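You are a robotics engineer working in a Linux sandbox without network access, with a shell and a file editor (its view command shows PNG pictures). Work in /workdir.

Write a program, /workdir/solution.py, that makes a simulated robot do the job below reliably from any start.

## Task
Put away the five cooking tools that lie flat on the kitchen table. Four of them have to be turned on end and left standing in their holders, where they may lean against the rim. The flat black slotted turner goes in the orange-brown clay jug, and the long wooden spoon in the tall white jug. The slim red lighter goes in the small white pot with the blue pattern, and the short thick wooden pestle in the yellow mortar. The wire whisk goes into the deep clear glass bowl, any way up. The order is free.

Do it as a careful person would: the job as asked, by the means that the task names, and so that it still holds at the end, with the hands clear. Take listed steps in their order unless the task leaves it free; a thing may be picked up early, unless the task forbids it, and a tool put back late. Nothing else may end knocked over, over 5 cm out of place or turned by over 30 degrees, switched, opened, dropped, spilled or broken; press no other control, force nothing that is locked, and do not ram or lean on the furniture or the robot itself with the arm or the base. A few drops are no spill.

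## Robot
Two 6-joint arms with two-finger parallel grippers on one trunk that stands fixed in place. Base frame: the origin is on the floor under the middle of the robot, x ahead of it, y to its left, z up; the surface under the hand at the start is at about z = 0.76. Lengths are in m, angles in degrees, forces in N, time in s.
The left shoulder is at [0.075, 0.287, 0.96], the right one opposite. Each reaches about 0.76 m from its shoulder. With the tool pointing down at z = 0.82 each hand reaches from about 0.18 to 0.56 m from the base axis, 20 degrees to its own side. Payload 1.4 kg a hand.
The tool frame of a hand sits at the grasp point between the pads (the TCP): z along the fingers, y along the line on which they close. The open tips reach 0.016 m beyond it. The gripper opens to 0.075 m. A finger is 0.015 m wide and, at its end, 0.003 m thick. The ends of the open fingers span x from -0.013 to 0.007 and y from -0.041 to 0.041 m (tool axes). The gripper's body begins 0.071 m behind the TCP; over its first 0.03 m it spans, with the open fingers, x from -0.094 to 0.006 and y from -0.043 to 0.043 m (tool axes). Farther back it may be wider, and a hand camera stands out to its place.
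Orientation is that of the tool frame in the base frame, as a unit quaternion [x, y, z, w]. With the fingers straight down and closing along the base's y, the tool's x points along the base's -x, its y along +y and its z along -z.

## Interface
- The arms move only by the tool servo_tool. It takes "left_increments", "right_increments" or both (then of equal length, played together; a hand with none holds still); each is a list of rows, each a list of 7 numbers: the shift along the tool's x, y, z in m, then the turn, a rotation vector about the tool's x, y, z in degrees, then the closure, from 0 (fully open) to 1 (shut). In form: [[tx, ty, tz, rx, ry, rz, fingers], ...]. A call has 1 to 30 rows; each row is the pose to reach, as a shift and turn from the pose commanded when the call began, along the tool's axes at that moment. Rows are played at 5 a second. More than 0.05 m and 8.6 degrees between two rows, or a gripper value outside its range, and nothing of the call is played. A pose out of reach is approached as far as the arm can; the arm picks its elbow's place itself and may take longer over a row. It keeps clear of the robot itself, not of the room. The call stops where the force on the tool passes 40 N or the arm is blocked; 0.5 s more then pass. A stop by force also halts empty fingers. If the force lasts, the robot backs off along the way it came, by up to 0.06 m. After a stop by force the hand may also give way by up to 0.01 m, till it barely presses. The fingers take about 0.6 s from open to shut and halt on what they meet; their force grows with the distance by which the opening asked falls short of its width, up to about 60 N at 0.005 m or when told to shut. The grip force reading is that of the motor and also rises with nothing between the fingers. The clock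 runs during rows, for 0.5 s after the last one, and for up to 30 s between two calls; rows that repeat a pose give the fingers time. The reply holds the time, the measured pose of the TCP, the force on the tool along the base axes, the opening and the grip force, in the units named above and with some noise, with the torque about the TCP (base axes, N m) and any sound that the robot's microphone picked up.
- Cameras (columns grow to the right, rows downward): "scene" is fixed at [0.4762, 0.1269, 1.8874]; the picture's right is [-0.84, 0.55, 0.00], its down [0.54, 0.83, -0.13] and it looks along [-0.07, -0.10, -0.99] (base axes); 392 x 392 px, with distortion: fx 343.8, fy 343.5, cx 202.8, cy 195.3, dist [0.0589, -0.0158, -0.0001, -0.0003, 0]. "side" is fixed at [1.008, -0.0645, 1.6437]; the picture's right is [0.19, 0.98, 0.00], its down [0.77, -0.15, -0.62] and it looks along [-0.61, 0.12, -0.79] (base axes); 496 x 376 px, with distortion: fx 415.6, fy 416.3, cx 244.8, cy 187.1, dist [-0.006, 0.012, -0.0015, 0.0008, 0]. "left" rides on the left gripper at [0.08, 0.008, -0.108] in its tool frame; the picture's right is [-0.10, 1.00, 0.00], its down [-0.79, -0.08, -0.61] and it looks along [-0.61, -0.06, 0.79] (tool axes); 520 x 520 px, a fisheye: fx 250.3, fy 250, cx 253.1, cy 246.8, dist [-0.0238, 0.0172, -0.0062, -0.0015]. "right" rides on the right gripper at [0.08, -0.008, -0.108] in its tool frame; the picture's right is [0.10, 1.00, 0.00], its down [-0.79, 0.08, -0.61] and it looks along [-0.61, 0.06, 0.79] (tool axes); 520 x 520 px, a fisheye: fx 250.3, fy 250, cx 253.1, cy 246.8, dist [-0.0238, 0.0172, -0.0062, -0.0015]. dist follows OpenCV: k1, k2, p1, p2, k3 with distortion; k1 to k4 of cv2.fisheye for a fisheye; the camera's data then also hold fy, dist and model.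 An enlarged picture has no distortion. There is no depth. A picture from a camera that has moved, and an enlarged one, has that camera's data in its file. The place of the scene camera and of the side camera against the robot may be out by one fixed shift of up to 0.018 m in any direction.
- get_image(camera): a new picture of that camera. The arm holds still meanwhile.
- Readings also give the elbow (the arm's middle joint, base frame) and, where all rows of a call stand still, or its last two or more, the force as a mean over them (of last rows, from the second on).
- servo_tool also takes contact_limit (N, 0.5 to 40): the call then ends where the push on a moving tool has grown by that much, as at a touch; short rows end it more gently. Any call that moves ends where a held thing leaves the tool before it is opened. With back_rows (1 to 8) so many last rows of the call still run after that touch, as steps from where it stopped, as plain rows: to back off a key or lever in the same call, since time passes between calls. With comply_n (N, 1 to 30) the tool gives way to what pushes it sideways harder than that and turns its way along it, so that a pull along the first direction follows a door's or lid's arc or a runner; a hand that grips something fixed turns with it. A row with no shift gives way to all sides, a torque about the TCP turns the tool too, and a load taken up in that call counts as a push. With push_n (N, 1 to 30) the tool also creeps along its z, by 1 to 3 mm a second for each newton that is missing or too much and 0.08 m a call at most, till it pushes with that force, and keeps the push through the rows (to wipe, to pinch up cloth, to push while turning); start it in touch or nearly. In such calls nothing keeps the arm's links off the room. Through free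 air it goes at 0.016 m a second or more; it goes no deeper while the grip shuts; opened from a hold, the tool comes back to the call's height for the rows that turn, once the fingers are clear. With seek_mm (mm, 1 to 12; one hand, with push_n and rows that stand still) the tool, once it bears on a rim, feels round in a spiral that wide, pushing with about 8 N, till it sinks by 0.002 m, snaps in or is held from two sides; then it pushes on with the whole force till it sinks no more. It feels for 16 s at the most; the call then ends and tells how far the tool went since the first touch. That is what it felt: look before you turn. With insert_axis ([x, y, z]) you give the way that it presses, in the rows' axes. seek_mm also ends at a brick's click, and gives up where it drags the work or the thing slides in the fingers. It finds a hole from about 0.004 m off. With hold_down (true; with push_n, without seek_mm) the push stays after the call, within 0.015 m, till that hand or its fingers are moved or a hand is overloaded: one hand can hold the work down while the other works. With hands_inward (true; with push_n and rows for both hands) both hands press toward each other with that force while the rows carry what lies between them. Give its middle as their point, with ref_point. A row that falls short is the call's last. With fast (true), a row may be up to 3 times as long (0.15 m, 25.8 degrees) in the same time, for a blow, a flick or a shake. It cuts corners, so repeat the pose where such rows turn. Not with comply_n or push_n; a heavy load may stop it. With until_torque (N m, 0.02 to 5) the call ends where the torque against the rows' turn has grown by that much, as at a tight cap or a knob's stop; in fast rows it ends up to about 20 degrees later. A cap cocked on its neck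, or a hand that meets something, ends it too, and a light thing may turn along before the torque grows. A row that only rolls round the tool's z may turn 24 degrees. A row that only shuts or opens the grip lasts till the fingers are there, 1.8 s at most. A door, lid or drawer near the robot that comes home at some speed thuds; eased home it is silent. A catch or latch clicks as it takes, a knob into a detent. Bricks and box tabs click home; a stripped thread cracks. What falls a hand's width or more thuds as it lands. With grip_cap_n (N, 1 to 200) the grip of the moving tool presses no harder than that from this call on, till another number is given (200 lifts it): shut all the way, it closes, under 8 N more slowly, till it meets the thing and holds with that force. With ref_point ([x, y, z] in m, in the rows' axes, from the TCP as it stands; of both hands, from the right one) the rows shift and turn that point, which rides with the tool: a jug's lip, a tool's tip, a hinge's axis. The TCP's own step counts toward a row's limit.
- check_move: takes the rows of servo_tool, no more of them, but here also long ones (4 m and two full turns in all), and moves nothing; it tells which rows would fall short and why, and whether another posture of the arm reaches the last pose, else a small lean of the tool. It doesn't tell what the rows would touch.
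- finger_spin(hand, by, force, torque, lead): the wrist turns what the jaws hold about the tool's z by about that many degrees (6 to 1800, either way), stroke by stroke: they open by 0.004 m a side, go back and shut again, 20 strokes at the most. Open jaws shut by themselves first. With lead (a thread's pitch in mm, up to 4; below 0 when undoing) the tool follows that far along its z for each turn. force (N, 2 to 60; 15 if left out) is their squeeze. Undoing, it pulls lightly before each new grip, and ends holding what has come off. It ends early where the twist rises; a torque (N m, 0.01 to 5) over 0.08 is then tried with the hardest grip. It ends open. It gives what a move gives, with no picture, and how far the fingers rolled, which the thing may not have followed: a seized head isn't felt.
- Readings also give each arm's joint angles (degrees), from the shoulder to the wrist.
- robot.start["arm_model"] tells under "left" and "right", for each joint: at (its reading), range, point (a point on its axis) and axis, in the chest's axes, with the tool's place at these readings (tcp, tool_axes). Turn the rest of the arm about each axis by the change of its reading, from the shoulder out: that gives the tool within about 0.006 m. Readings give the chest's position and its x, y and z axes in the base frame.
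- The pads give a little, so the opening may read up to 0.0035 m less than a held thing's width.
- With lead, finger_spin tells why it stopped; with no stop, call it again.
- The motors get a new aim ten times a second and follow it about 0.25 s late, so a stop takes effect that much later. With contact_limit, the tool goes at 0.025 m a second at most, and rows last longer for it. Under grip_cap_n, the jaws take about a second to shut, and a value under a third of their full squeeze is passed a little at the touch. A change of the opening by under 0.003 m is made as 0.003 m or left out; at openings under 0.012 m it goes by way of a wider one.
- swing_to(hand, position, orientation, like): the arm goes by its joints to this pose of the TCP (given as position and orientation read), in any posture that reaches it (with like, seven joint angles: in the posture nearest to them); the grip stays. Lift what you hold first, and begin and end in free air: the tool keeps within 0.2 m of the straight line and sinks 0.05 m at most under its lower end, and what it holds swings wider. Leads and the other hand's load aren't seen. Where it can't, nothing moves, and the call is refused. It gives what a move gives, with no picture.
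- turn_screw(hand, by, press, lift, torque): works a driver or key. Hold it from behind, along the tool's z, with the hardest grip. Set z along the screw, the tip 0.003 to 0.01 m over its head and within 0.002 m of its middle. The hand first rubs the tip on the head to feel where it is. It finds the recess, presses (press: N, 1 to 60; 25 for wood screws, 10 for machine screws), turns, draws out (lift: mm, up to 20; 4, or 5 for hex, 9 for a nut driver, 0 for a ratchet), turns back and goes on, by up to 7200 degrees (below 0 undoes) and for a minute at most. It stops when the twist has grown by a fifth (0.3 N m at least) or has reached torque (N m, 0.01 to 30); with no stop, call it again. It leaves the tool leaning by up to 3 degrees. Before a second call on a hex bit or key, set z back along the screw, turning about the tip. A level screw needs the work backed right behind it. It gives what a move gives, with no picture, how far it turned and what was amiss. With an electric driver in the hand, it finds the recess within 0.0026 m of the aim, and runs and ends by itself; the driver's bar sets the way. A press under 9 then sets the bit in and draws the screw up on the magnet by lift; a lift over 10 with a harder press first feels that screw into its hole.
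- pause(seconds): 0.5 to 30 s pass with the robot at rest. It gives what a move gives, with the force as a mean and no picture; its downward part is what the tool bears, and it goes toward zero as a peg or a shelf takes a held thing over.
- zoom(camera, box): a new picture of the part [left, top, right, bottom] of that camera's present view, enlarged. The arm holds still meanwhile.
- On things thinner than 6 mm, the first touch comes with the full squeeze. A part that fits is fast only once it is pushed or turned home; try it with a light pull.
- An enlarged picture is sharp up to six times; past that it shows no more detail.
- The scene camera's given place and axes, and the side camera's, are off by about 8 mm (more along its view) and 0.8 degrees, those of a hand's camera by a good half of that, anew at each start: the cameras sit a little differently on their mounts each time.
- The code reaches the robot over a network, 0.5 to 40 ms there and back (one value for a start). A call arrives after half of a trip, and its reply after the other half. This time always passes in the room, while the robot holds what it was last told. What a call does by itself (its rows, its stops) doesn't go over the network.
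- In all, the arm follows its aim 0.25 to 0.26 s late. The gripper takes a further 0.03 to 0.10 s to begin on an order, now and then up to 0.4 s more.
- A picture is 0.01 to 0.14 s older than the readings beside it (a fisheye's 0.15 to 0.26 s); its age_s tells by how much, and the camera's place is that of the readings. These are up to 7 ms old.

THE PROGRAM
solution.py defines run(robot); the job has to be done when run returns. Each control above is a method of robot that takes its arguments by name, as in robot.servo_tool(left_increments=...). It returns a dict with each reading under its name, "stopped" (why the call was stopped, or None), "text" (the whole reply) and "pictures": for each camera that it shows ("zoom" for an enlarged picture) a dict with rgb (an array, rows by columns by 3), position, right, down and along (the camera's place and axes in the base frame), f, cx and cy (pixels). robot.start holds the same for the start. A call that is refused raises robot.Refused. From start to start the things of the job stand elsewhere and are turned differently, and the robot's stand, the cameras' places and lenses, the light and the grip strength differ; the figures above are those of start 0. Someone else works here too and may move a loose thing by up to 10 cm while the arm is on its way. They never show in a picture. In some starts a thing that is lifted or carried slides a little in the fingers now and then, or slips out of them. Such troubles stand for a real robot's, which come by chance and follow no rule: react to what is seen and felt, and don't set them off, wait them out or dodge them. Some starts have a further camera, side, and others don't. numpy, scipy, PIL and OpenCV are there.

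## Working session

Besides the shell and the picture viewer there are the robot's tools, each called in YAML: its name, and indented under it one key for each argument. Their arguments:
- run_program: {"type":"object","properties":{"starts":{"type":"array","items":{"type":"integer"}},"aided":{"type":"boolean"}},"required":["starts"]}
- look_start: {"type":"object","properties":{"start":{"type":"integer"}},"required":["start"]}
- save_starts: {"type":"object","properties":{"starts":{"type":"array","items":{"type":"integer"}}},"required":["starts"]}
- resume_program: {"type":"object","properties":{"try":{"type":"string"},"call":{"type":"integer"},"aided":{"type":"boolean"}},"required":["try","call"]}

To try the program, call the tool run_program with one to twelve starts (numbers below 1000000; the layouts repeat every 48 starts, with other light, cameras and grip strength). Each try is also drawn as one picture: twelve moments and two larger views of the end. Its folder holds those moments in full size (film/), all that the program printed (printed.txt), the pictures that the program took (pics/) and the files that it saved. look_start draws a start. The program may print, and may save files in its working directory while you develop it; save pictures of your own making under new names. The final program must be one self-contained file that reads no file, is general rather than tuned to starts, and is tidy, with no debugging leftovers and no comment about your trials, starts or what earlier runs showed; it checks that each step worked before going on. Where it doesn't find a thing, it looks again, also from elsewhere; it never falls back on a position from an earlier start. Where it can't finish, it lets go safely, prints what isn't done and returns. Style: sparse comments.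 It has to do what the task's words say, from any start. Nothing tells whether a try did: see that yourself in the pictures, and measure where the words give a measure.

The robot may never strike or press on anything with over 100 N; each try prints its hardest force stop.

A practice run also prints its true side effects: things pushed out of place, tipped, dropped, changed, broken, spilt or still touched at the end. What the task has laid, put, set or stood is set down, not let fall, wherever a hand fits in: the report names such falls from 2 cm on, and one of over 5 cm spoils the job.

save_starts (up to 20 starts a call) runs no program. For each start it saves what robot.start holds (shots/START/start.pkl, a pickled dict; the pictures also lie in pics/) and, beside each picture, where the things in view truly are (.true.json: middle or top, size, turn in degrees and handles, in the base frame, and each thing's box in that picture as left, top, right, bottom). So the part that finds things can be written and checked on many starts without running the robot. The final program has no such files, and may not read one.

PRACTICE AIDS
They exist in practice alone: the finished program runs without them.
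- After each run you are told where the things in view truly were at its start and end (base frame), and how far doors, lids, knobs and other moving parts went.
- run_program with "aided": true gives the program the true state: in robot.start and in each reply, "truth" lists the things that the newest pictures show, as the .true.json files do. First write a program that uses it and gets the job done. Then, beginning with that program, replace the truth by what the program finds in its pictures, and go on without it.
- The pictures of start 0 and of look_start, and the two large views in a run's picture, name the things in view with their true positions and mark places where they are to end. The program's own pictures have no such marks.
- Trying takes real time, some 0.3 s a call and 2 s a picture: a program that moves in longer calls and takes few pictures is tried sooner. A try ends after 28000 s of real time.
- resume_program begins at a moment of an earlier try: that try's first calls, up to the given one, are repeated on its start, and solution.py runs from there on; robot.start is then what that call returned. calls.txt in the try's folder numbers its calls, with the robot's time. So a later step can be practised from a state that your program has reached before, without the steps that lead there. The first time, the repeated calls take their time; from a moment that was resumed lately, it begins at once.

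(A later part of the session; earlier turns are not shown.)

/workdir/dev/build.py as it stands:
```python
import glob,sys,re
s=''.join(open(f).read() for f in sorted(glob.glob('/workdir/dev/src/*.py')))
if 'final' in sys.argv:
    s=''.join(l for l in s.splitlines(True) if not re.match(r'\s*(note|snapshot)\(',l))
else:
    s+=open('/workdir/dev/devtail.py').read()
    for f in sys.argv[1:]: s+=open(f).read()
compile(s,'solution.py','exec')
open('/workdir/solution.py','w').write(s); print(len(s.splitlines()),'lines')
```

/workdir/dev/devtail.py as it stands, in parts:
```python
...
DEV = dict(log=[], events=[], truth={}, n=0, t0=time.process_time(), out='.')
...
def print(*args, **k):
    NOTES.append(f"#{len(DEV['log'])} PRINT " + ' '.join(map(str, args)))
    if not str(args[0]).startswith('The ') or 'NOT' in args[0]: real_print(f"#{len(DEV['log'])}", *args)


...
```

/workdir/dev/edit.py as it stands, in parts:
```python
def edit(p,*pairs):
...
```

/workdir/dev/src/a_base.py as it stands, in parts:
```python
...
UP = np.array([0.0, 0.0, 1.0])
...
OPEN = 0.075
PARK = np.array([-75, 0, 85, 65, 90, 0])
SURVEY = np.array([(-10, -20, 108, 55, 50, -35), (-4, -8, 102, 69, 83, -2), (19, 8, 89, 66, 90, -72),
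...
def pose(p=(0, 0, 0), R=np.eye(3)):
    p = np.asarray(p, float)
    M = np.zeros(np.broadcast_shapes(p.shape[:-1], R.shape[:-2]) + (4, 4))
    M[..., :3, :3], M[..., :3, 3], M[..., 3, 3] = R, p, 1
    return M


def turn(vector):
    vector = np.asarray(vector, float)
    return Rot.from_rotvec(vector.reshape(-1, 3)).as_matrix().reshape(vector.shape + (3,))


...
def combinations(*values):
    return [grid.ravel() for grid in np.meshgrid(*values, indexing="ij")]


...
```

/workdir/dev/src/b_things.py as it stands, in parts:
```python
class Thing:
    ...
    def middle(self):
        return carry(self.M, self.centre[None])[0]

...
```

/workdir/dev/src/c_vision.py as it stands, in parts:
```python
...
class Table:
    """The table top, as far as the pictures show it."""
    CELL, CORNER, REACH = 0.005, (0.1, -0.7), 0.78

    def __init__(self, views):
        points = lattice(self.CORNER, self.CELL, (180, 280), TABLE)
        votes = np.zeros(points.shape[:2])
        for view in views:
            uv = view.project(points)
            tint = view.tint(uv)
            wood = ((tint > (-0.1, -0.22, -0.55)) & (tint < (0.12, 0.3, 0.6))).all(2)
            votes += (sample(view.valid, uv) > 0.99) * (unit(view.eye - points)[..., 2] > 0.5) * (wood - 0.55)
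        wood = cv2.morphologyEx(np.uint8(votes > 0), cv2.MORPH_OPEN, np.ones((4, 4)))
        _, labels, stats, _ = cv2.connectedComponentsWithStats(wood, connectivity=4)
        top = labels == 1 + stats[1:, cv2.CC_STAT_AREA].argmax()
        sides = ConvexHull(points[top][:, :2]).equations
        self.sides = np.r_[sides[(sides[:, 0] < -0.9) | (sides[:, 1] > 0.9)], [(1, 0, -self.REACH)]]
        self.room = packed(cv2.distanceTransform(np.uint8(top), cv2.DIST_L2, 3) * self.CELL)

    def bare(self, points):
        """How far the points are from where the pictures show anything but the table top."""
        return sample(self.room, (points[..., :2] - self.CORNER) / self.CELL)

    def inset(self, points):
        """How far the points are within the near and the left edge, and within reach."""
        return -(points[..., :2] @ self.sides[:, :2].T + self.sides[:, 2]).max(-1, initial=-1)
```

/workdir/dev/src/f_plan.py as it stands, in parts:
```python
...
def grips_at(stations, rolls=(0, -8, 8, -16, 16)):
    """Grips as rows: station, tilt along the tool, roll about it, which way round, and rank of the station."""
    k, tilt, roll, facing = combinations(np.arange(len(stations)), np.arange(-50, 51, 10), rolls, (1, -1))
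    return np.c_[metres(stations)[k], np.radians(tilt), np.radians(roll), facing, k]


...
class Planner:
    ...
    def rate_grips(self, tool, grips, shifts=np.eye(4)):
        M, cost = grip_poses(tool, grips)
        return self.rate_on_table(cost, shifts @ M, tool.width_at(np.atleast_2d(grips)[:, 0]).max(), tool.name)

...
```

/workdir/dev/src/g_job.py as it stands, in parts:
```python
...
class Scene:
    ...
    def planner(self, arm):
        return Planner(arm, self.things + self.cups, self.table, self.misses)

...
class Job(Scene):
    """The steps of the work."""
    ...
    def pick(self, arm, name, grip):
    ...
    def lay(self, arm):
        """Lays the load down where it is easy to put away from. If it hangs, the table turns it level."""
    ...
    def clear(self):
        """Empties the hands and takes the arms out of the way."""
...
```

```bash
cd /workdir/dev; cat > far.py <<'E'


FAR = [True]
plain_put_away, plain_good_shifts = Job.put_away, good_shifts


def far_shifts(tool, holder, planners):
    x0 = -planners[0].table.sides[0, 2] * -1
    rnd = np.random.default_rng(int(holder.middle[0] * 1e6))
    x, y, yaw = combinations([x0 + 0.09], np.arange(-0.8, -0.69, 0.02), rnd.uniform(0, 6.3) + np.arange(6) * np.pi / 3)
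    return pose(np.c_[x, y, 0 * x], turn(yaw[:, None] * UP)) @ pose(-tool.middle * [1, 1, 0]), 60 * (y + 0.8)


def far_put_away(self, name):
    global good_shifts
    if name != "pestle" or not FAR or DEV['truth']['pestle']['centre'][1] < -0.33:
        return plain_put_away(self, name)
    FAR.clear()
    tool, arm = self.known[name], self.rig.arms[1]
    grips = grips_at((75, 95))
    self.pick(arm, name, grips[self.planner(arm).rate_grips(tool, grips).argmin()])
    good_shifts = far_shifts
    try:
        self.lay(arm)
    finally:
        good_shifts = plain_good_shifts
    print("FAR", self.known[name].middle.round(3))
    self.clear()
    self.known[name] = tool
    self.missing.add(name)


Job.put_away = far_put_away
E
python3 build.py far.py
```

```text
1825 lines
```

run_program:
  starts: [6216,747,799,6324]
  aided: true

```text
start 6216: the program ran to its end; ended at 737 s after 581 calls; force stops 0; side effects: none; picture: runs/030_start6216/film.png
truly, at the start (base frame, m): pestle middle [0.366, -0.352, 0.783], turned -84.0 degrees; mortar top [0.633, -0.295, 0.774], turned 160.0 degrees; turner middle [0.307, 0.152, 0.77], turned -88.0 degrees; clay jug top [0.589, 0.025, 0.765], turned -4.0 degrees; wooden spoon middle [0.353, -0.23, 0.77], turned -91.0 degrees; milk jug top [0.615, -0.139, 0.765], turned 170.0 degrees; lighter middle [0.495, -0.033, 0.766], turned 0.0 degrees; lighter pot top [0.47, -0.17, 0.765], turned 89.0 degrees; whisk middle [0.43, 0.2, 0.787], turned -90.0 degrees; glass bowl middle [0.6, 0.22, 0.796], turned -90.0 degrees; blue and white pot middle [0.47, -0.17, 0.808], turned 89.0 degrees; milk jug middle [0.603, -0.137, 0.835], turned 170.0 degrees; clay jug middle [0.59, 0.041, 0.843], turned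 -4.0 degrees; mortar middle [0.633, -0.295, 0.804], turned 160.0 degrees
truly, at the end (base frame, m): pestle middle [0.672, -0.321, 0.858], turned 139.0 degrees; mortar top [0.633, -0.295, 0.774], turned 160.0 degrees; turner middle [0.629, 0.049, 0.907], turned 29.0 degrees; clay jug top [0.589, 0.025, 0.765], turned -4.0 degrees; wooden spoon middle [0.636, -0.154, 0.903], turned -41.0 degrees; milk jug top [0.615, -0.139, 0.765], turned 170.0 degrees; lighter middle [0.479, -0.188, 0.829], turned 13.0 degrees; lighter pot top [0.47, -0.17, 0.765], turned 89.0 degrees; whisk middle [0.653, 0.168, 0.846], turned -46.0 degrees; glass bowl middle [0.6, 0.22, 0.796], turned -90.0 degrees
#306 Trying again: the lighter isn't under the fingers
#412 Trying again: the right arm stopped: stopped in row 4 (right hand): the held thing left the tool; the commanded pose is now the measured one

start 747: the program ran to its end; ended at 598 s after 485 calls; force stops 0; side effects: none; picture: runs/030_start747/film.png
truly, at the start (base frame, m): pestle middle [0.366, -0.252, 0.783], turned -84.0 degrees; mortar top [0.563, -0.209, 0.774], turned 101.0 degrees; turner middle [0.33, 0.23, 0.77], turned -90.0 degrees; clay jug top [0.61, 0.14, 0.765], turned -90.0 degrees; wooden spoon middle [0.353, -0.13, 0.77], turned -91.0 degrees; milk jug top [0.608, -0.038, 0.765], turned 57.0 degrees; lighter middle [0.495, 0.067, 0.766], turned 0.0 degrees; lighter pot top [0.453, -0.061, 0.765], turned 71.0 degrees; whisk middle [0.432, 0.405, 0.786], turned -95.0 degrees; glass bowl middle [0.641, 0.411, 0.796], turned 87.0 degrees; blue and white pot middle [0.453, -0.061, 0.808], turned 71.0 degrees; clay jug middle [0.626, 0.14, 0.843], turned -90.0 degrees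; milk jug middle [0.615, -0.028, 0.835], turned 57.0 degrees; mortar middle [0.563, -0.209, 0.804], turned 101.0 degrees
truly, at the end (base frame, m): pestle middle [0.566, -0.162, 0.858], turned -180.0 degrees; mortar top [0.563, -0.209, 0.774], turned 101.0 degrees; turner middle [0.639, 0.104, 0.908], turned -46.0 degrees; wooden spoon middle [0.628, -0.054, 0.903], turned -45.0 degrees; milk jug top [0.608, -0.038, 0.765], turned 57.0 degrees; lighter middle [0.472, -0.07, 0.83], turned 81.0 degrees; lighter pot top [0.453, -0.061, 0.765], turned 72.0 degrees; whisk middle [0.651, 0.484, 0.845], turned 87.0 degrees; glass bowl middle [0.641, 0.411, 0.796], turned 87.0 degrees
#91 FAR [ 0.341 -0.763  0.781]
#286 Trying again: the lighter has been moved

start 799: the program ran to its end; ended at 671 s after 529 calls; force stops 0; side effects: none; picture: runs/030_start799/film.png
truly, at the start (base frame, m): pestle middle [0.416, -0.302, 0.783], turned -84.0 degrees; mortar top [0.66, -0.259, 0.774], turned -157.0 degrees; turner middle [0.391, 0.23, 0.77], turned -92.0 degrees; clay jug top [0.66, 0.09, 0.765], turned -90.0 degrees; wooden spoon middle [0.403, -0.18, 0.77], turned -91.0 degrees; milk jug top [0.659, -0.081, 0.765], turned 42.0 degrees; lighter middle [0.545, 0.017, 0.766], turned 0.0 degrees; lighter pot top [0.503, -0.143, 0.765], turned -97.0 degrees; whisk middle [0.488, 0.29, 0.787], turned 93.0 degrees; glass bowl middle [0.644, 0.28, 0.796], turned 6.0 degrees; clay jug middle [0.676, 0.09, 0.843], turned -90.0 degrees; blue and white pot middle [0.503, -0.143, 0.808], turned -97.0 degrees; mug middle [0.62, -0.542, 0.806], turned -130.0 degrees; water glass middle [0.64, -0.4, 0.808], turned -90.0 degrees
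truly, at the end (base frame, m): pestle middle [0.643, -0.215, 0.856], turned -166.0 degrees; mortar top [0.66, -0.259, 0.774], turned -157.0 degrees; turner middle [0.689, 0.054, 0.908], turned -44.0 degrees; wooden spoon middle [0.686, -0.078, 0.903], turned 3.0 degrees; milk jug top [0.659, -0.081, 0.765], turned 42.0 degrees; lighter middle [0.504, -0.161, 0.828], turned 1.0 degrees; lighter pot top [0.503, -0.143, 0.765], turned -97.0 degrees; whisk middle [0.635, 0.355, 0.843], turned 91.0 degrees; glass bowl middle [0.644, 0.28, 0.796], turned 6.0 degrees
#75 Trying again: the right arm stopped: stopped in row 1 (right hand): the held thing left the tool; the commanded pose is now the measured one
#362 Trying again: the right arm stopped: stopped in row 4 (right hand): the held thing left the tool; the commanded pose is now the measured one

start 6324: the program ran to its end; ended at 754 s after 598 calls; force stops 0; side effects: none; picture: runs/030_start6324/film.png
truly, at the start (base frame, m): pestle middle [0.366, -0.302, 0.783], turned -84.0 degrees; mortar top [0.635, -0.244, 0.774], turned -176.0 degrees; turner middle [0.33, 0.18, 0.77], turned -90.0 degrees; clay jug top [0.61, 0.09, 0.765], turned -90.0 degrees; wooden spoon middle [0.353, -0.18, 0.77], turned -91.0 degrees; milk jug top [0.637, -0.075, 0.765], turned 99.0 degrees; lighter middle [0.495, 0.017, 0.766], turned 0.0 degrees; lighter pot top [0.454, -0.139, 0.765], turned -5.0 degrees; whisk middle [0.432, 0.239, 0.787], turned -86.0 degrees; glass bowl middle [0.588, 0.257, 0.796], turned -179.0 degrees; blue and white pot middle [0.454, -0.139, 0.808], turned -5.0 degrees; clay jug middle [0.626, 0.09, 0.843], turned -90.0 degrees; milk jug middle [0.635, -0.063, 0.835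], turned 99.0 degrees
truly, at the end (base frame, m): pestle middle [0.609, -0.204, 0.856], turned -162.0 degrees; mortar top [0.635, -0.244, 0.774], turned -176.0 degrees; turner middle [0.644, 0.06, 0.908], turned -42.0 degrees; clay jug top [0.61, 0.09, 0.765], turned -90.0 degrees; wooden spoon middle [0.661, -0.064, 0.902], turned 27.0 degrees; lighter middle [0.464, -0.155, 0.829], turned 16.0 degrees; lighter pot top [0.454, -0.139, 0.765], turned -5.0 degrees; whisk middle [0.635, 0.316, 0.844], turned 48.0 degrees; glass bowl middle [0.588, 0.257, 0.796], turned -179.0 degrees
#91 FAR [ 0.363 -0.793  0.78 ]
#140 Trying again: the pestle has been moved
#189 Trying again: the pestle has been moved
#256 Trying again: the pestle has been moved
```

```bash
cd /workdir/dev; awk '{n=substr($1,2)+0} n>=85 && n<=320' ../runs/030_start6324/notes.txt | grep -E "pestle|bias" | grep -v -E "review|TEXT|gauge" | cut -d' ' -f1,3- | cut -c1-215 | head -40; echo; awk '{n=substr($1,2)+0} n>=85 && n<=150' ../runs/030_start747/notes.txt | grep -E "pestle|bias" | grep -v -E "review|TEXT|gauge" | cut -d' ' -f1,3- | cut -c1-215 | head
```

```text
#89 bias right [0. 0. 0. 0. 0. 0.]
#91 track pestle 0.131 (0.206 0.083) [pestle mid [ 0.362 -0.796  0.78 ] x [-0.253  0.967 -0.026] err [-14  -6   4] true yaw -165.0 tilt 92]
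#134 search pestle (0.225 0.209 0.149) ([pestle mid [ 0.355 -0.808  0.778] x [ 0.239 -0.971  0.006] err [-21 -18   2] true yaw -165.0 tilt 92])
#134 plan pestle 4.660 right [ 0.075  0.524  0.14  -1.     0.     0.   ] None
#138 bias right [0. 0. 0. 0. 0. 0.]
#140 track pestle 0.099 (0.154) [pestle mid [ 0.352 -0.812  0.772] x [ 0.242 -0.97   0.016] err [-24 -22  -4] true yaw -165.0 tilt 92]
#140 Trying again: the pestle has been moved
#183 search pestle (0.242 0.221 0.212 0.122) ([pestle mid [ 0.355 -0.806  0.779] x [ 0.231 -0.973  0.007] err [-21 -16   3] true yaw -165.0 tilt 92])
#183 plan pestle 4.622 right [ 0.075  0.524  0.14  -1.     0.     0.   ] None
#187 bias right [0. 0. 0. 0. 0. 0.]
#189 track pestle 0.051 (0.146) [pestle mid [ 0.357 -0.797  0.78 ] x [ 0.235 -0.972 -0.014] err [-19  -7   4] true yaw -165.0 tilt 92]
#189 Trying again: the pestle has been moved
#250 search pestle (0.261 0.243 0.155) ([pestle mid [ 0.359 -0.81   0.777] x [-0.26   0.966  0.004] err [-17 -20   1] true yaw -165.0 tilt 92])
#250 plan pestle 0.789 right [ 0.13  -0.524  0.     1.     0.     0.   ] 0
#254 bias right [0. 0. 0. 0. 0. 0.]
#256 track pestle 0.133 (0.177 0.092) [pestle mid [ 0.359 -0.794  0.775] x [-0.217  0.976 -0.004] err [-17  -4  -1] true yaw -165.0 tilt 92]
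#256 Trying again: the pestle has been moved
#299 search pestle (0.216 0.205 0.149 0.137) ([pestle mid [ 0.356 -0.804  0.777] x [-0.265  0.964 -0.005] err [-20 -14   1] true yaw -165.0 tilt 92])
#303 bias left [-0.048  0.365 -0.269 -2.267 -2.49   2.971]
#309 bias left [-0.4  0.5  0.4 -2.2 -3.5  3.4]
#315 bias left [-0.3  0.5  0.2 -2.2 -3.1  3.5]

#89 bias right [0. 0. 0. 0. 0. 0.]
#91 track pestle 0.297 (0.313) [pestle mid [ 0.341 -0.763  0.781] x [-0.951  0.308  0.008] err [-9  2  5] true yaw -109.0 tilt 92]
#134 search pestle (0.326 0.324 0.226 0.219 0.217 0.162) ([pestle mid [ 0.343 -0.766  0.78 ] x [-0.955  0.293 -0.046] err [-7 -1  4] true yaw -109.0 tilt 92])
#134 plan pestle 3.172 right [ 0.115 -0.524  0.14   1.     0.     1.   ] 0
#138 bias right [0. 0. 0. 0. 0. 0.]
#140 track pestle 0.286 () [pestle mid [ 0.343 -0.766  0.777] x [-0.947  0.316 -0.052] err [-7 -1  1] true yaw -109.0 tilt 92]
#148 bias right [0. 0. 0. 0. 0. 0.]
```

```bash
cd /workdir/dev; python3 - <<'E'
from edit import edit
edit('c_vision.py',('''    """The table top, as far as the pictures show it."""''','''    """The table top, as far as the pictures show it and the arms reach. Its sides are lines a x + b y + c = 0."""'''))
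edit('a_base.py',('PARK = np.array','# Postures: out of the way, looking at the table, and looking at its ends.\nPARK = np.array'))
E
python3 build.py final; python3 lint.py; awk 'length>120 {print FNR": "length}' ../solution.py; cp -r src src_v8; cp ../solution.py final_v8.py; md5sum ../solution.py; grep -n -E "note\(|snapshot|truth|pickle|open\(|FORCE|DEV" ../solution.py; diff final_v7.py final_v8.py | grep -c '^>'
```

```text
1682 lines
unused local outline {'eye'}
long []
[]
048de6405a3d50f60a258d3c2a97e535  ../solution.py
22
```

run_program:
  starts: [7202,7252,7305,7355,7409,7461,7514,7567]

```text
start 7202: the program ran to its end; ended at 671 s after 532 calls; force stops 0; side effects: none; picture: runs/031_start7202/film.png
truly, at the start (base frame, m): pestle middle [0.366, -0.352, 0.783], turned -84.0 degrees; mortar top [0.605, -0.304, 0.774], turned 143.0 degrees; turner middle [0.33, 0.13, 0.77], turned -90.0 degrees; clay jug top [0.61, 0.04, 0.765], turned -90.0 degrees; wooden spoon middle [0.353, -0.23, 0.77], turned -91.0 degrees; milk jug top [0.647, -0.148, 0.765], turned -180.0 degrees; lighter middle [0.495, -0.033, 0.766], turned 0.0 degrees; lighter pot top [0.437, -0.151, 0.765], turned -1.0 degrees; whisk middle [0.425, 0.234, 0.787], turned 89.0 degrees; glass bowl middle [0.663, 0.323, 0.796], turned -166.0 degrees; blue and white pot middle [0.437, -0.151, 0.808], turned -1.0 degrees; clay jug middle [0.626, 0.04, 0.843], turned -90.0 degrees; milk jug middle [0.634, -0.148, 0.835], turned -180.0 degrees; mortar middle [0.605, -0.304, 0.804], turned 143.0 degrees
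truly, at the end (base frame, m): pestle middle [0.583, -0.346, 0.857], turned 28.0 degrees; mortar top [0.605, -0.304, 0.774], turned 143.0 degrees; turner middle [0.644, 0.011, 0.908], turned -44.0 degrees; clay jug top [0.61, 0.04, 0.765], turned -90.0 degrees; wooden spoon middle [0.667, -0.13, 0.903], turned 49.0 degrees; milk jug top [0.647, -0.148, 0.765], turned -180.0 degrees; lighter middle [0.444, -0.169, 0.83], turned 2.0 degrees; lighter pot top [0.437, -0.151, 0.765], turned -1.0 degrees; whisk middle [0.681, 0.397, 0.846], turned 88.0 degrees; glass bowl middle [0.663, 0.323, 0.796], turned -166.0 degrees
Trying again: the left arm stopped: stopped in row 4 (left hand): the held thing left the tool; the commanded pose is now the measured one
Trying again: the left arm stopped: stopped in row 4 (left hand): the held thing left the tool; the commanded pose is now the measured one
The pestle is in the mortar.
The whisk is in the bowl.
The lighter is in the pot.
The spoon is in the white jug.
The turner is in the clay jug.

start 7252: the program ran to its end; ended at 437 s after 360 calls; force stops 0; side effects: none; picture: runs/031_start7252/film.png
truly, at the start (base frame, m): pestle middle [0.367, -0.302, 0.783], turned -85.0 degrees; mortar top [0.6, -0.253, 0.774], turned 15.0 degrees; turner middle [0.33, 0.18, 0.77], turned -90.0 degrees; clay jug top [0.63, 0.102, 0.765], turned 174.0 degrees; wooden spoon middle [0.352, -0.18, 0.77], turned -91.0 degrees; milk jug top [0.663, -0.085, 0.765], turned -170.0 degrees; lighter middle [0.495, 0.017, 0.766], turned 0.0 degrees; lighter pot top [0.448, -0.138, 0.765], turned 19.0 degrees; whisk middle [0.432, 0.349, 0.786], turned -90.0 degrees; glass bowl middle [0.583, 0.322, 0.796],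 turned -3.0 degrees; blue and white pot middle [0.448, -0.138, 0.808], turned 19.0 degrees; clay jug middle [0.628, 0.086, 0.843], turned 174.0 degrees; mortar middle [0.6, -0.253, 0.804], turned 15.0 degrees
truly, at the end (base frame, m): pestle middle [0.574, -0.214, 0.857], turned -157.0 degrees; mortar top [0.6, -0.253, 0.774], turned 15.0 degrees; turner middle [0.675, 0.094, 0.907], turned -11.0 degrees; clay jug top [0.63, 0.102, 0.765], turned 174.0 degrees; wooden spoon middle [0.689, -0.087, 0.904], turned -4.0 degrees; milk jug top [0.663, -0.085, 0.765], turned -170.0 degrees; lighter middle [0.443, -0.157, 0.829], turned -17.0 degrees; lighter pot top [0.448, -0.138, 0.765], turned 19.0 degrees; whisk middle [0.596, 0.395, 0.845], turned 85.0 degrees; glass bowl middle [0.583, 0.322, 0.796], turned -3.0 degrees
The pestle is in the mortar.
The whisk is in the bowl.
The lighter is in the pot.
The spoon is in the white jug.
The turner is in the clay jug.

start 7305: the program ran to its end; ended at 562 s after 448 calls; force stops 0; side effects: none; picture: runs/031_start7305/film.png
truly, at the start (base frame, m): pestle middle [0.579, -0.184, 0.783], turned 9.0 degrees; mortar top [0.701, -0.249, 0.774], turned -83.0 degrees; turner middle [0.43, 0.18, 0.77], turned -90.0 degrees; clay jug top [0.685, 0.082, 0.765], turned -2.0 degrees; wooden spoon middle [0.458, -0.21, 0.77], turned 5.0 degrees; milk jug top [0.7, -0.056, 0.765], turned -18.0 degrees; lighter middle [0.595, 0.017, 0.766], turned 0.0 degrees; lighter pot top [0.494, -0.055, 0.765], turned 151.0 degrees; whisk middle [0.53, 0.25, 0.787], turned -90.0 degrees; glass bowl middle [0.691, 0.369, 0.796], turned 105.0 degrees; blue and white pot middle [0.494, -0.055, 0.808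], turned 151.0 degrees
truly, at the end (base frame, m): pestle middle [0.738, -0.279, 0.858], turned 116.0 degrees; mortar top [0.701, -0.249, 0.774], turned -83.0 degrees; turner middle [0.719, 0.051, 0.908], turned -50.0 degrees; wooden spoon middle [0.727, -0.051, 0.904], turned 27.0 degrees; milk jug top [0.7, -0.056, 0.765], turned -18.0 degrees; lighter middle [0.514, -0.05, 0.83], turned 101.0 degrees; lighter pot top [0.494, -0.055, 0.765], turned 151.0 degrees; whisk middle [0.682, 0.446, 0.841], turned 89.0 degrees; glass bowl middle [0.691, 0.369, 0.796], turned 105.0 degrees
Trying again: the whisk has been moved
The pestle is in the mortar.
The whisk is in the bowl.
The lighter is in the pot.
The spoon is in the white jug.
The turner is in the clay jug.

start 7355: the program ran to its end; ended at 486 s after 403 calls; force stops 0; side effects: none; picture: runs/031_start7355/film.png
truly, at the start (base frame, m): pestle middle [0.416, -0.252, 0.783], turned -84.0 degrees; mortar top [0.659, -0.219, 0.774], turned 98.0 degrees; turner middle [0.38, 0.23, 0.77], turned -90.0 degrees; clay jug top [0.66, 0.14, 0.765], turned -90.0 degrees; wooden spoon middle [0.403, -0.13, 0.77], turned -91.0 degrees; milk jug top [0.646, -0.013, 0.765], turned 19.0 degrees; lighter middle [0.545, 0.067, 0.766], turned 0.0 degrees; lighter pot top [0.482, -0.07, 0.765], turned -97.0 degrees; whisk middle [0.478, 0.321, 0.787], turned 96.0 degrees; glass bowl middle [0.703, 0.385, 0.796], turned 178.0 degrees; blue and white pot middle [0.482, -0.07, 0.808], turned -97.0 degrees; mug middle [0.62, -0.492, 0.806], turned -130.0 degrees; clay jug middle [0.676, 0.14, 0.843], turned -90.0 degrees; water glass middle [0.64, -0.35, 0.808], turned -90.0 degrees
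truly, at the end (base frame, m): pestle middle [0.639, -0.178, 0.855], turned -167.0 degrees; mortar top [0.659, -0.219, 0.774], turned 98.0 degrees; turner middle [0.692, 0.108, 0.908], turned -47.0 degrees; wooden spoon middle [0.665, -0.031, 0.903], turned -47.0 degrees; milk jug top [0.646, -0.013, 0.765], turned 19.0 degrees; lighter middle [0.494, -0.087, 0.829], turned 37.0 degrees; lighter pot top [0.482, -0.07, 0.765], turned -97.0 degrees; whisk middle [0.719, 0.458, 0.845], turned 85.0 degrees; glass bowl middle [0.703, 0.385, 0.796], turned 178.0 degrees
Trying again: the whisk has been moved
The pestle is in the mortar.
The whisk is in the bowl.
The lighter is in the pot.
The spoon is in the white jug.
The turner is in the clay jug.

start 7409: the program ran to its end; ended at 438 s after 345 calls; force stops 0; side effects: none; picture: runs/031_start7409/film.png
truly, at the start (base frame, m): pestle middle [0.366, -0.302, 0.783], turned -84.0 degrees; mortar top [0.597, -0.25, 0.774], turned 1.0 degrees; turner middle [0.322, 0.156, 0.77], turned 83.0 degrees; clay jug top [0.58, 0.055, 0.765], turned -87.0 degrees; wooden spoon middle [0.353, -0.18, 0.77], turned -91.0 degrees; milk jug top [0.615, -0.092, 0.765], turned 162.0 degrees; lighter middle [0.495, 0.017, 0.766], turned 0.0 degrees; lighter pot top [0.452, -0.197, 0.765], turned 35.0 degrees; whisk middle [0.43, 0.25, 0.787], turned -90.0 degrees; glass bowl middle [0.576, 0.271, 0.796], turned 82.0 degrees; blue and white pot middle [0.452, -0.197, 0.808], turned 35.0 degrees; clay jug middle [0.596, 0.056, 0.843], turned -87.0 degrees; milk jug middle [0.603, -0.088, 0.835], turned 162.0 degrees; mortar middle [0.597, -0.25, 0.804], turned 1.0 degrees
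truly, at the end (base frame, m): pestle middle [0.57, -0.21, 0.856], turned -161.0 degrees; mortar top [0.597, -0.25, 0.774], turned 1.0 degrees; turner middle [0.612, 0.022, 0.908], turned -44.0 degrees; clay jug top [0.58, 0.055, 0.765], turned -87.0 degrees; wooden spoon middle [0.641, -0.092, 0.904], turned 5.0 degrees; milk jug top [0.615, -0.092, 0.765], turned 162.0 degrees; lighter middle [0.462, -0.211, 0.828], turned 37.0 degrees; lighter pot top [0.451, -0.197, 0.765], turned 37.0 degrees; whisk middle [0.65, 0.274, 0.846], turned -2.0 degrees; glass bowl middle [0.576, 0.271, 0.796], turned 82.0 degrees
The pestle is in the mortar.
The whisk is in the bowl.
The lighter is in the pot.
The spoon is in the white jug.
The turner is in the clay jug.

start 7461: the program ran to its end; ended at 509 s after 416 calls; force stops 0; side effects: none; picture: runs/031_start7461/film.png
truly, at the start (base frame, m): pestle middle [0.366, -0.252, 0.783], turned -84.0 degrees; mortar top [0.653, -0.209, 0.774], turned 76.0 degrees; turner middle [0.305, 0.236, 0.77], turned 79.0 degrees; clay jug top [0.626, 0.118, 0.765], turned 94.0 degrees; wooden spoon middle [0.353, -0.13, 0.77], turned -91.0 degrees; milk jug top [0.608, -0.043, 0.765], turned 5.0 degrees; lighter middle [0.495, 0.067, 0.766], turned 0.0 degrees; lighter pot top [0.454, -0.102, 0.765], turned 54.0 degrees; whisk middle [0.427, 0.246, 0.787], turned 95.0 degrees; glass bowl middle [0.6, 0.32, 0.796], turned -90.0 degrees; blue and white pot middle [0.454, -0.102, 0.808], turned 54.0 degrees; clay jug middle [0.61, 0.117, 0.843], turned 94.0 degrees; milk jug middle [0.62, -0.042, 0.835], turned 5.0 degrees; water glass middle [0.59, -0.35, 0.808], turned -90.0 degrees; mortar middle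 [0.653, -0.209, 0.804], turned 76.0 degrees
truly, at the end (base frame, m): pestle middle [0.623, -0.172, 0.857], turned -164.0 degrees; mortar top [0.653, -0.209, 0.774], turned 76.0 degrees; turner middle [0.658, 0.084, 0.908], turned -42.0 degrees; wooden spoon middle [0.635, -0.041, 0.903], turned -2.0 degrees; milk jug top [0.608, -0.043, 0.765], turned 5.0 degrees; lighter middle [0.461, -0.12, 0.829], turned 10.0 degrees; lighter pot top [0.454, -0.102, 0.765], turned 54.0 degrees; whisk middle [0.606, 0.394, 0.845], turned 90.0 degrees; glass bowl middle [0.6, 0.32, 0.796], turned -90.0 degrees
Trying again: the left arm stopped: stopped in row 4 (left hand): the held thing left the tool; the commanded pose is now the measured one
The pestle is in the mortar.
The whisk is in the bowl.
The lighter is in the pot.
The spoon is in the white jug.
The turner is in the clay jug.

start 7514: the program ran to its end; ended at 481 s after 392 calls; force stops 0; side effects: none; picture: runs/031_start7514/film.png
truly, at the start (base frame, m): pestle middle [0.416, -0.302, 0.783], turned -84.0 degrees; mortar top [0.683, -0.255, 0.774], turned 168.0 degrees; turner middle [0.37, 0.284, 0.77], turned 85.0 degrees; clay jug top [0.65, 0.093, 0.765], turned -162.0 degrees; wooden spoon middle [0.403, -0.18, 0.77], turned -91.0 degrees; milk jug top [0.675, -0.103, 0.765], turned 91.0 degrees; lighter middle [0.545, 0.017, 0.766], turned 0.0 degrees; lighter pot top [0.499, -0.141, 0.765], turned 59.0 degrees; whisk middle [0.48, 0.25, 0.787], turned -90.0 degrees; glass bowl middle [0.642, 0.368, 0.796], turned -84.0 degrees; blue and white pot middle [0.499, -0.141, 0.808], turned 59.0 degrees; clay jug middle [0.655, 0.078, 0.843], turned -162.0 degrees
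truly, at the end (base frame, m): pestle middle [0.663, -0.297, 0.855], turned 38.0 degrees; mortar top [0.683, -0.255, 0.774], turned 168.0 degrees; turner middle [0.684, 0.064, 0.908], turned -45.0 degrees; wooden spoon middle [0.69, -0.081, 0.903], turned 56.0 degrees; milk jug top [0.675, -0.103, 0.765], turned 91.0 degrees; lighter middle [0.508, -0.159, 0.83], turned 12.0 degrees; lighter pot top [0.499, -0.141, 0.765], turned 59.0 degrees; whisk middle [0.689, 0.311, 0.845], turned -48.0 degrees; glass bowl middle [0.642, 0.368, 0.796], turned -84.0 degrees
The pestle is in the mortar.
The whisk is in the bowl.
The lighter is in the pot.
The spoon is in the white jug.
The turner is in the clay jug.

start 7567: the program ran to its end; ended at 573 s after 465 calls; force stops 0; side effects: none; picture: runs/031_start7567/film.png
truly, at the start (base frame, m): pestle middle [0.416, -0.302, 0.783], turned -84.0 degrees; mortar top [0.66, -0.259, 0.774], turned -157.0 degrees; turner middle [0.391, 0.23, 0.77], turned -92.0 degrees; clay jug top [0.66, 0.09, 0.765], turned -90.0 degrees; wooden spoon middle [0.403, -0.18, 0.77], turned -91.0 degrees; milk jug top [0.659, -0.081, 0.765], turned 42.0 degrees; lighter middle [0.545, 0.017, 0.766], turned 0.0 degrees; lighter pot top [0.503, -0.143, 0.765], turned -97.0 degrees; whisk middle [0.488, 0.29, 0.787], turned 93.0 degrees; glass bowl middle [0.644, 0.28, 0.796], turned 6.0 degrees; blue and white pot middle [0.503, -0.143, 0.808], turned -97.0 degrees
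truly, at the end (base frame, m): pestle middle [0.614, -0.249, 0.856], turned 66.0 degrees; mortar top [0.66, -0.259, 0.774], turned -157.0 degrees; turner middle [0.694, 0.061, 0.908], turned -43.0 degrees; wooden spoon middle [0.685, -0.08, 0.903], turned -3.0 degrees; milk jug top [0.659, -0.081, 0.765], turned 42.0 degrees; lighter middle [0.511, -0.162, 0.829], turned 10.0 degrees; lighter pot top [0.503, -0.143, 0.765], turned -97.0 degrees; whisk middle [0.704, 0.323, 0.846], turned 39.0 degrees; glass bowl middle [0.644, 0.28, 0.796], turned 6.0 degrees
Trying again: the left arm stopped: stopped in row 5 (left hand): the held thing left the tool; the commanded pose is now the measured one
The pestle is in the mortar.
The whisk is in the bowl.
The lighter is in the pot.
The spoon is in the white jug.
The turner is in the clay jug.
```

```bash
cd /workdir; md5sum solution.py dev/final_v8.py; cd dev; python3 sheet.py 031
```

```text
048de6405a3d50f60a258d3c2a97e535  solution.py
048de6405a3d50f60a258d3c2a97e535  dev/final_v8.py
```

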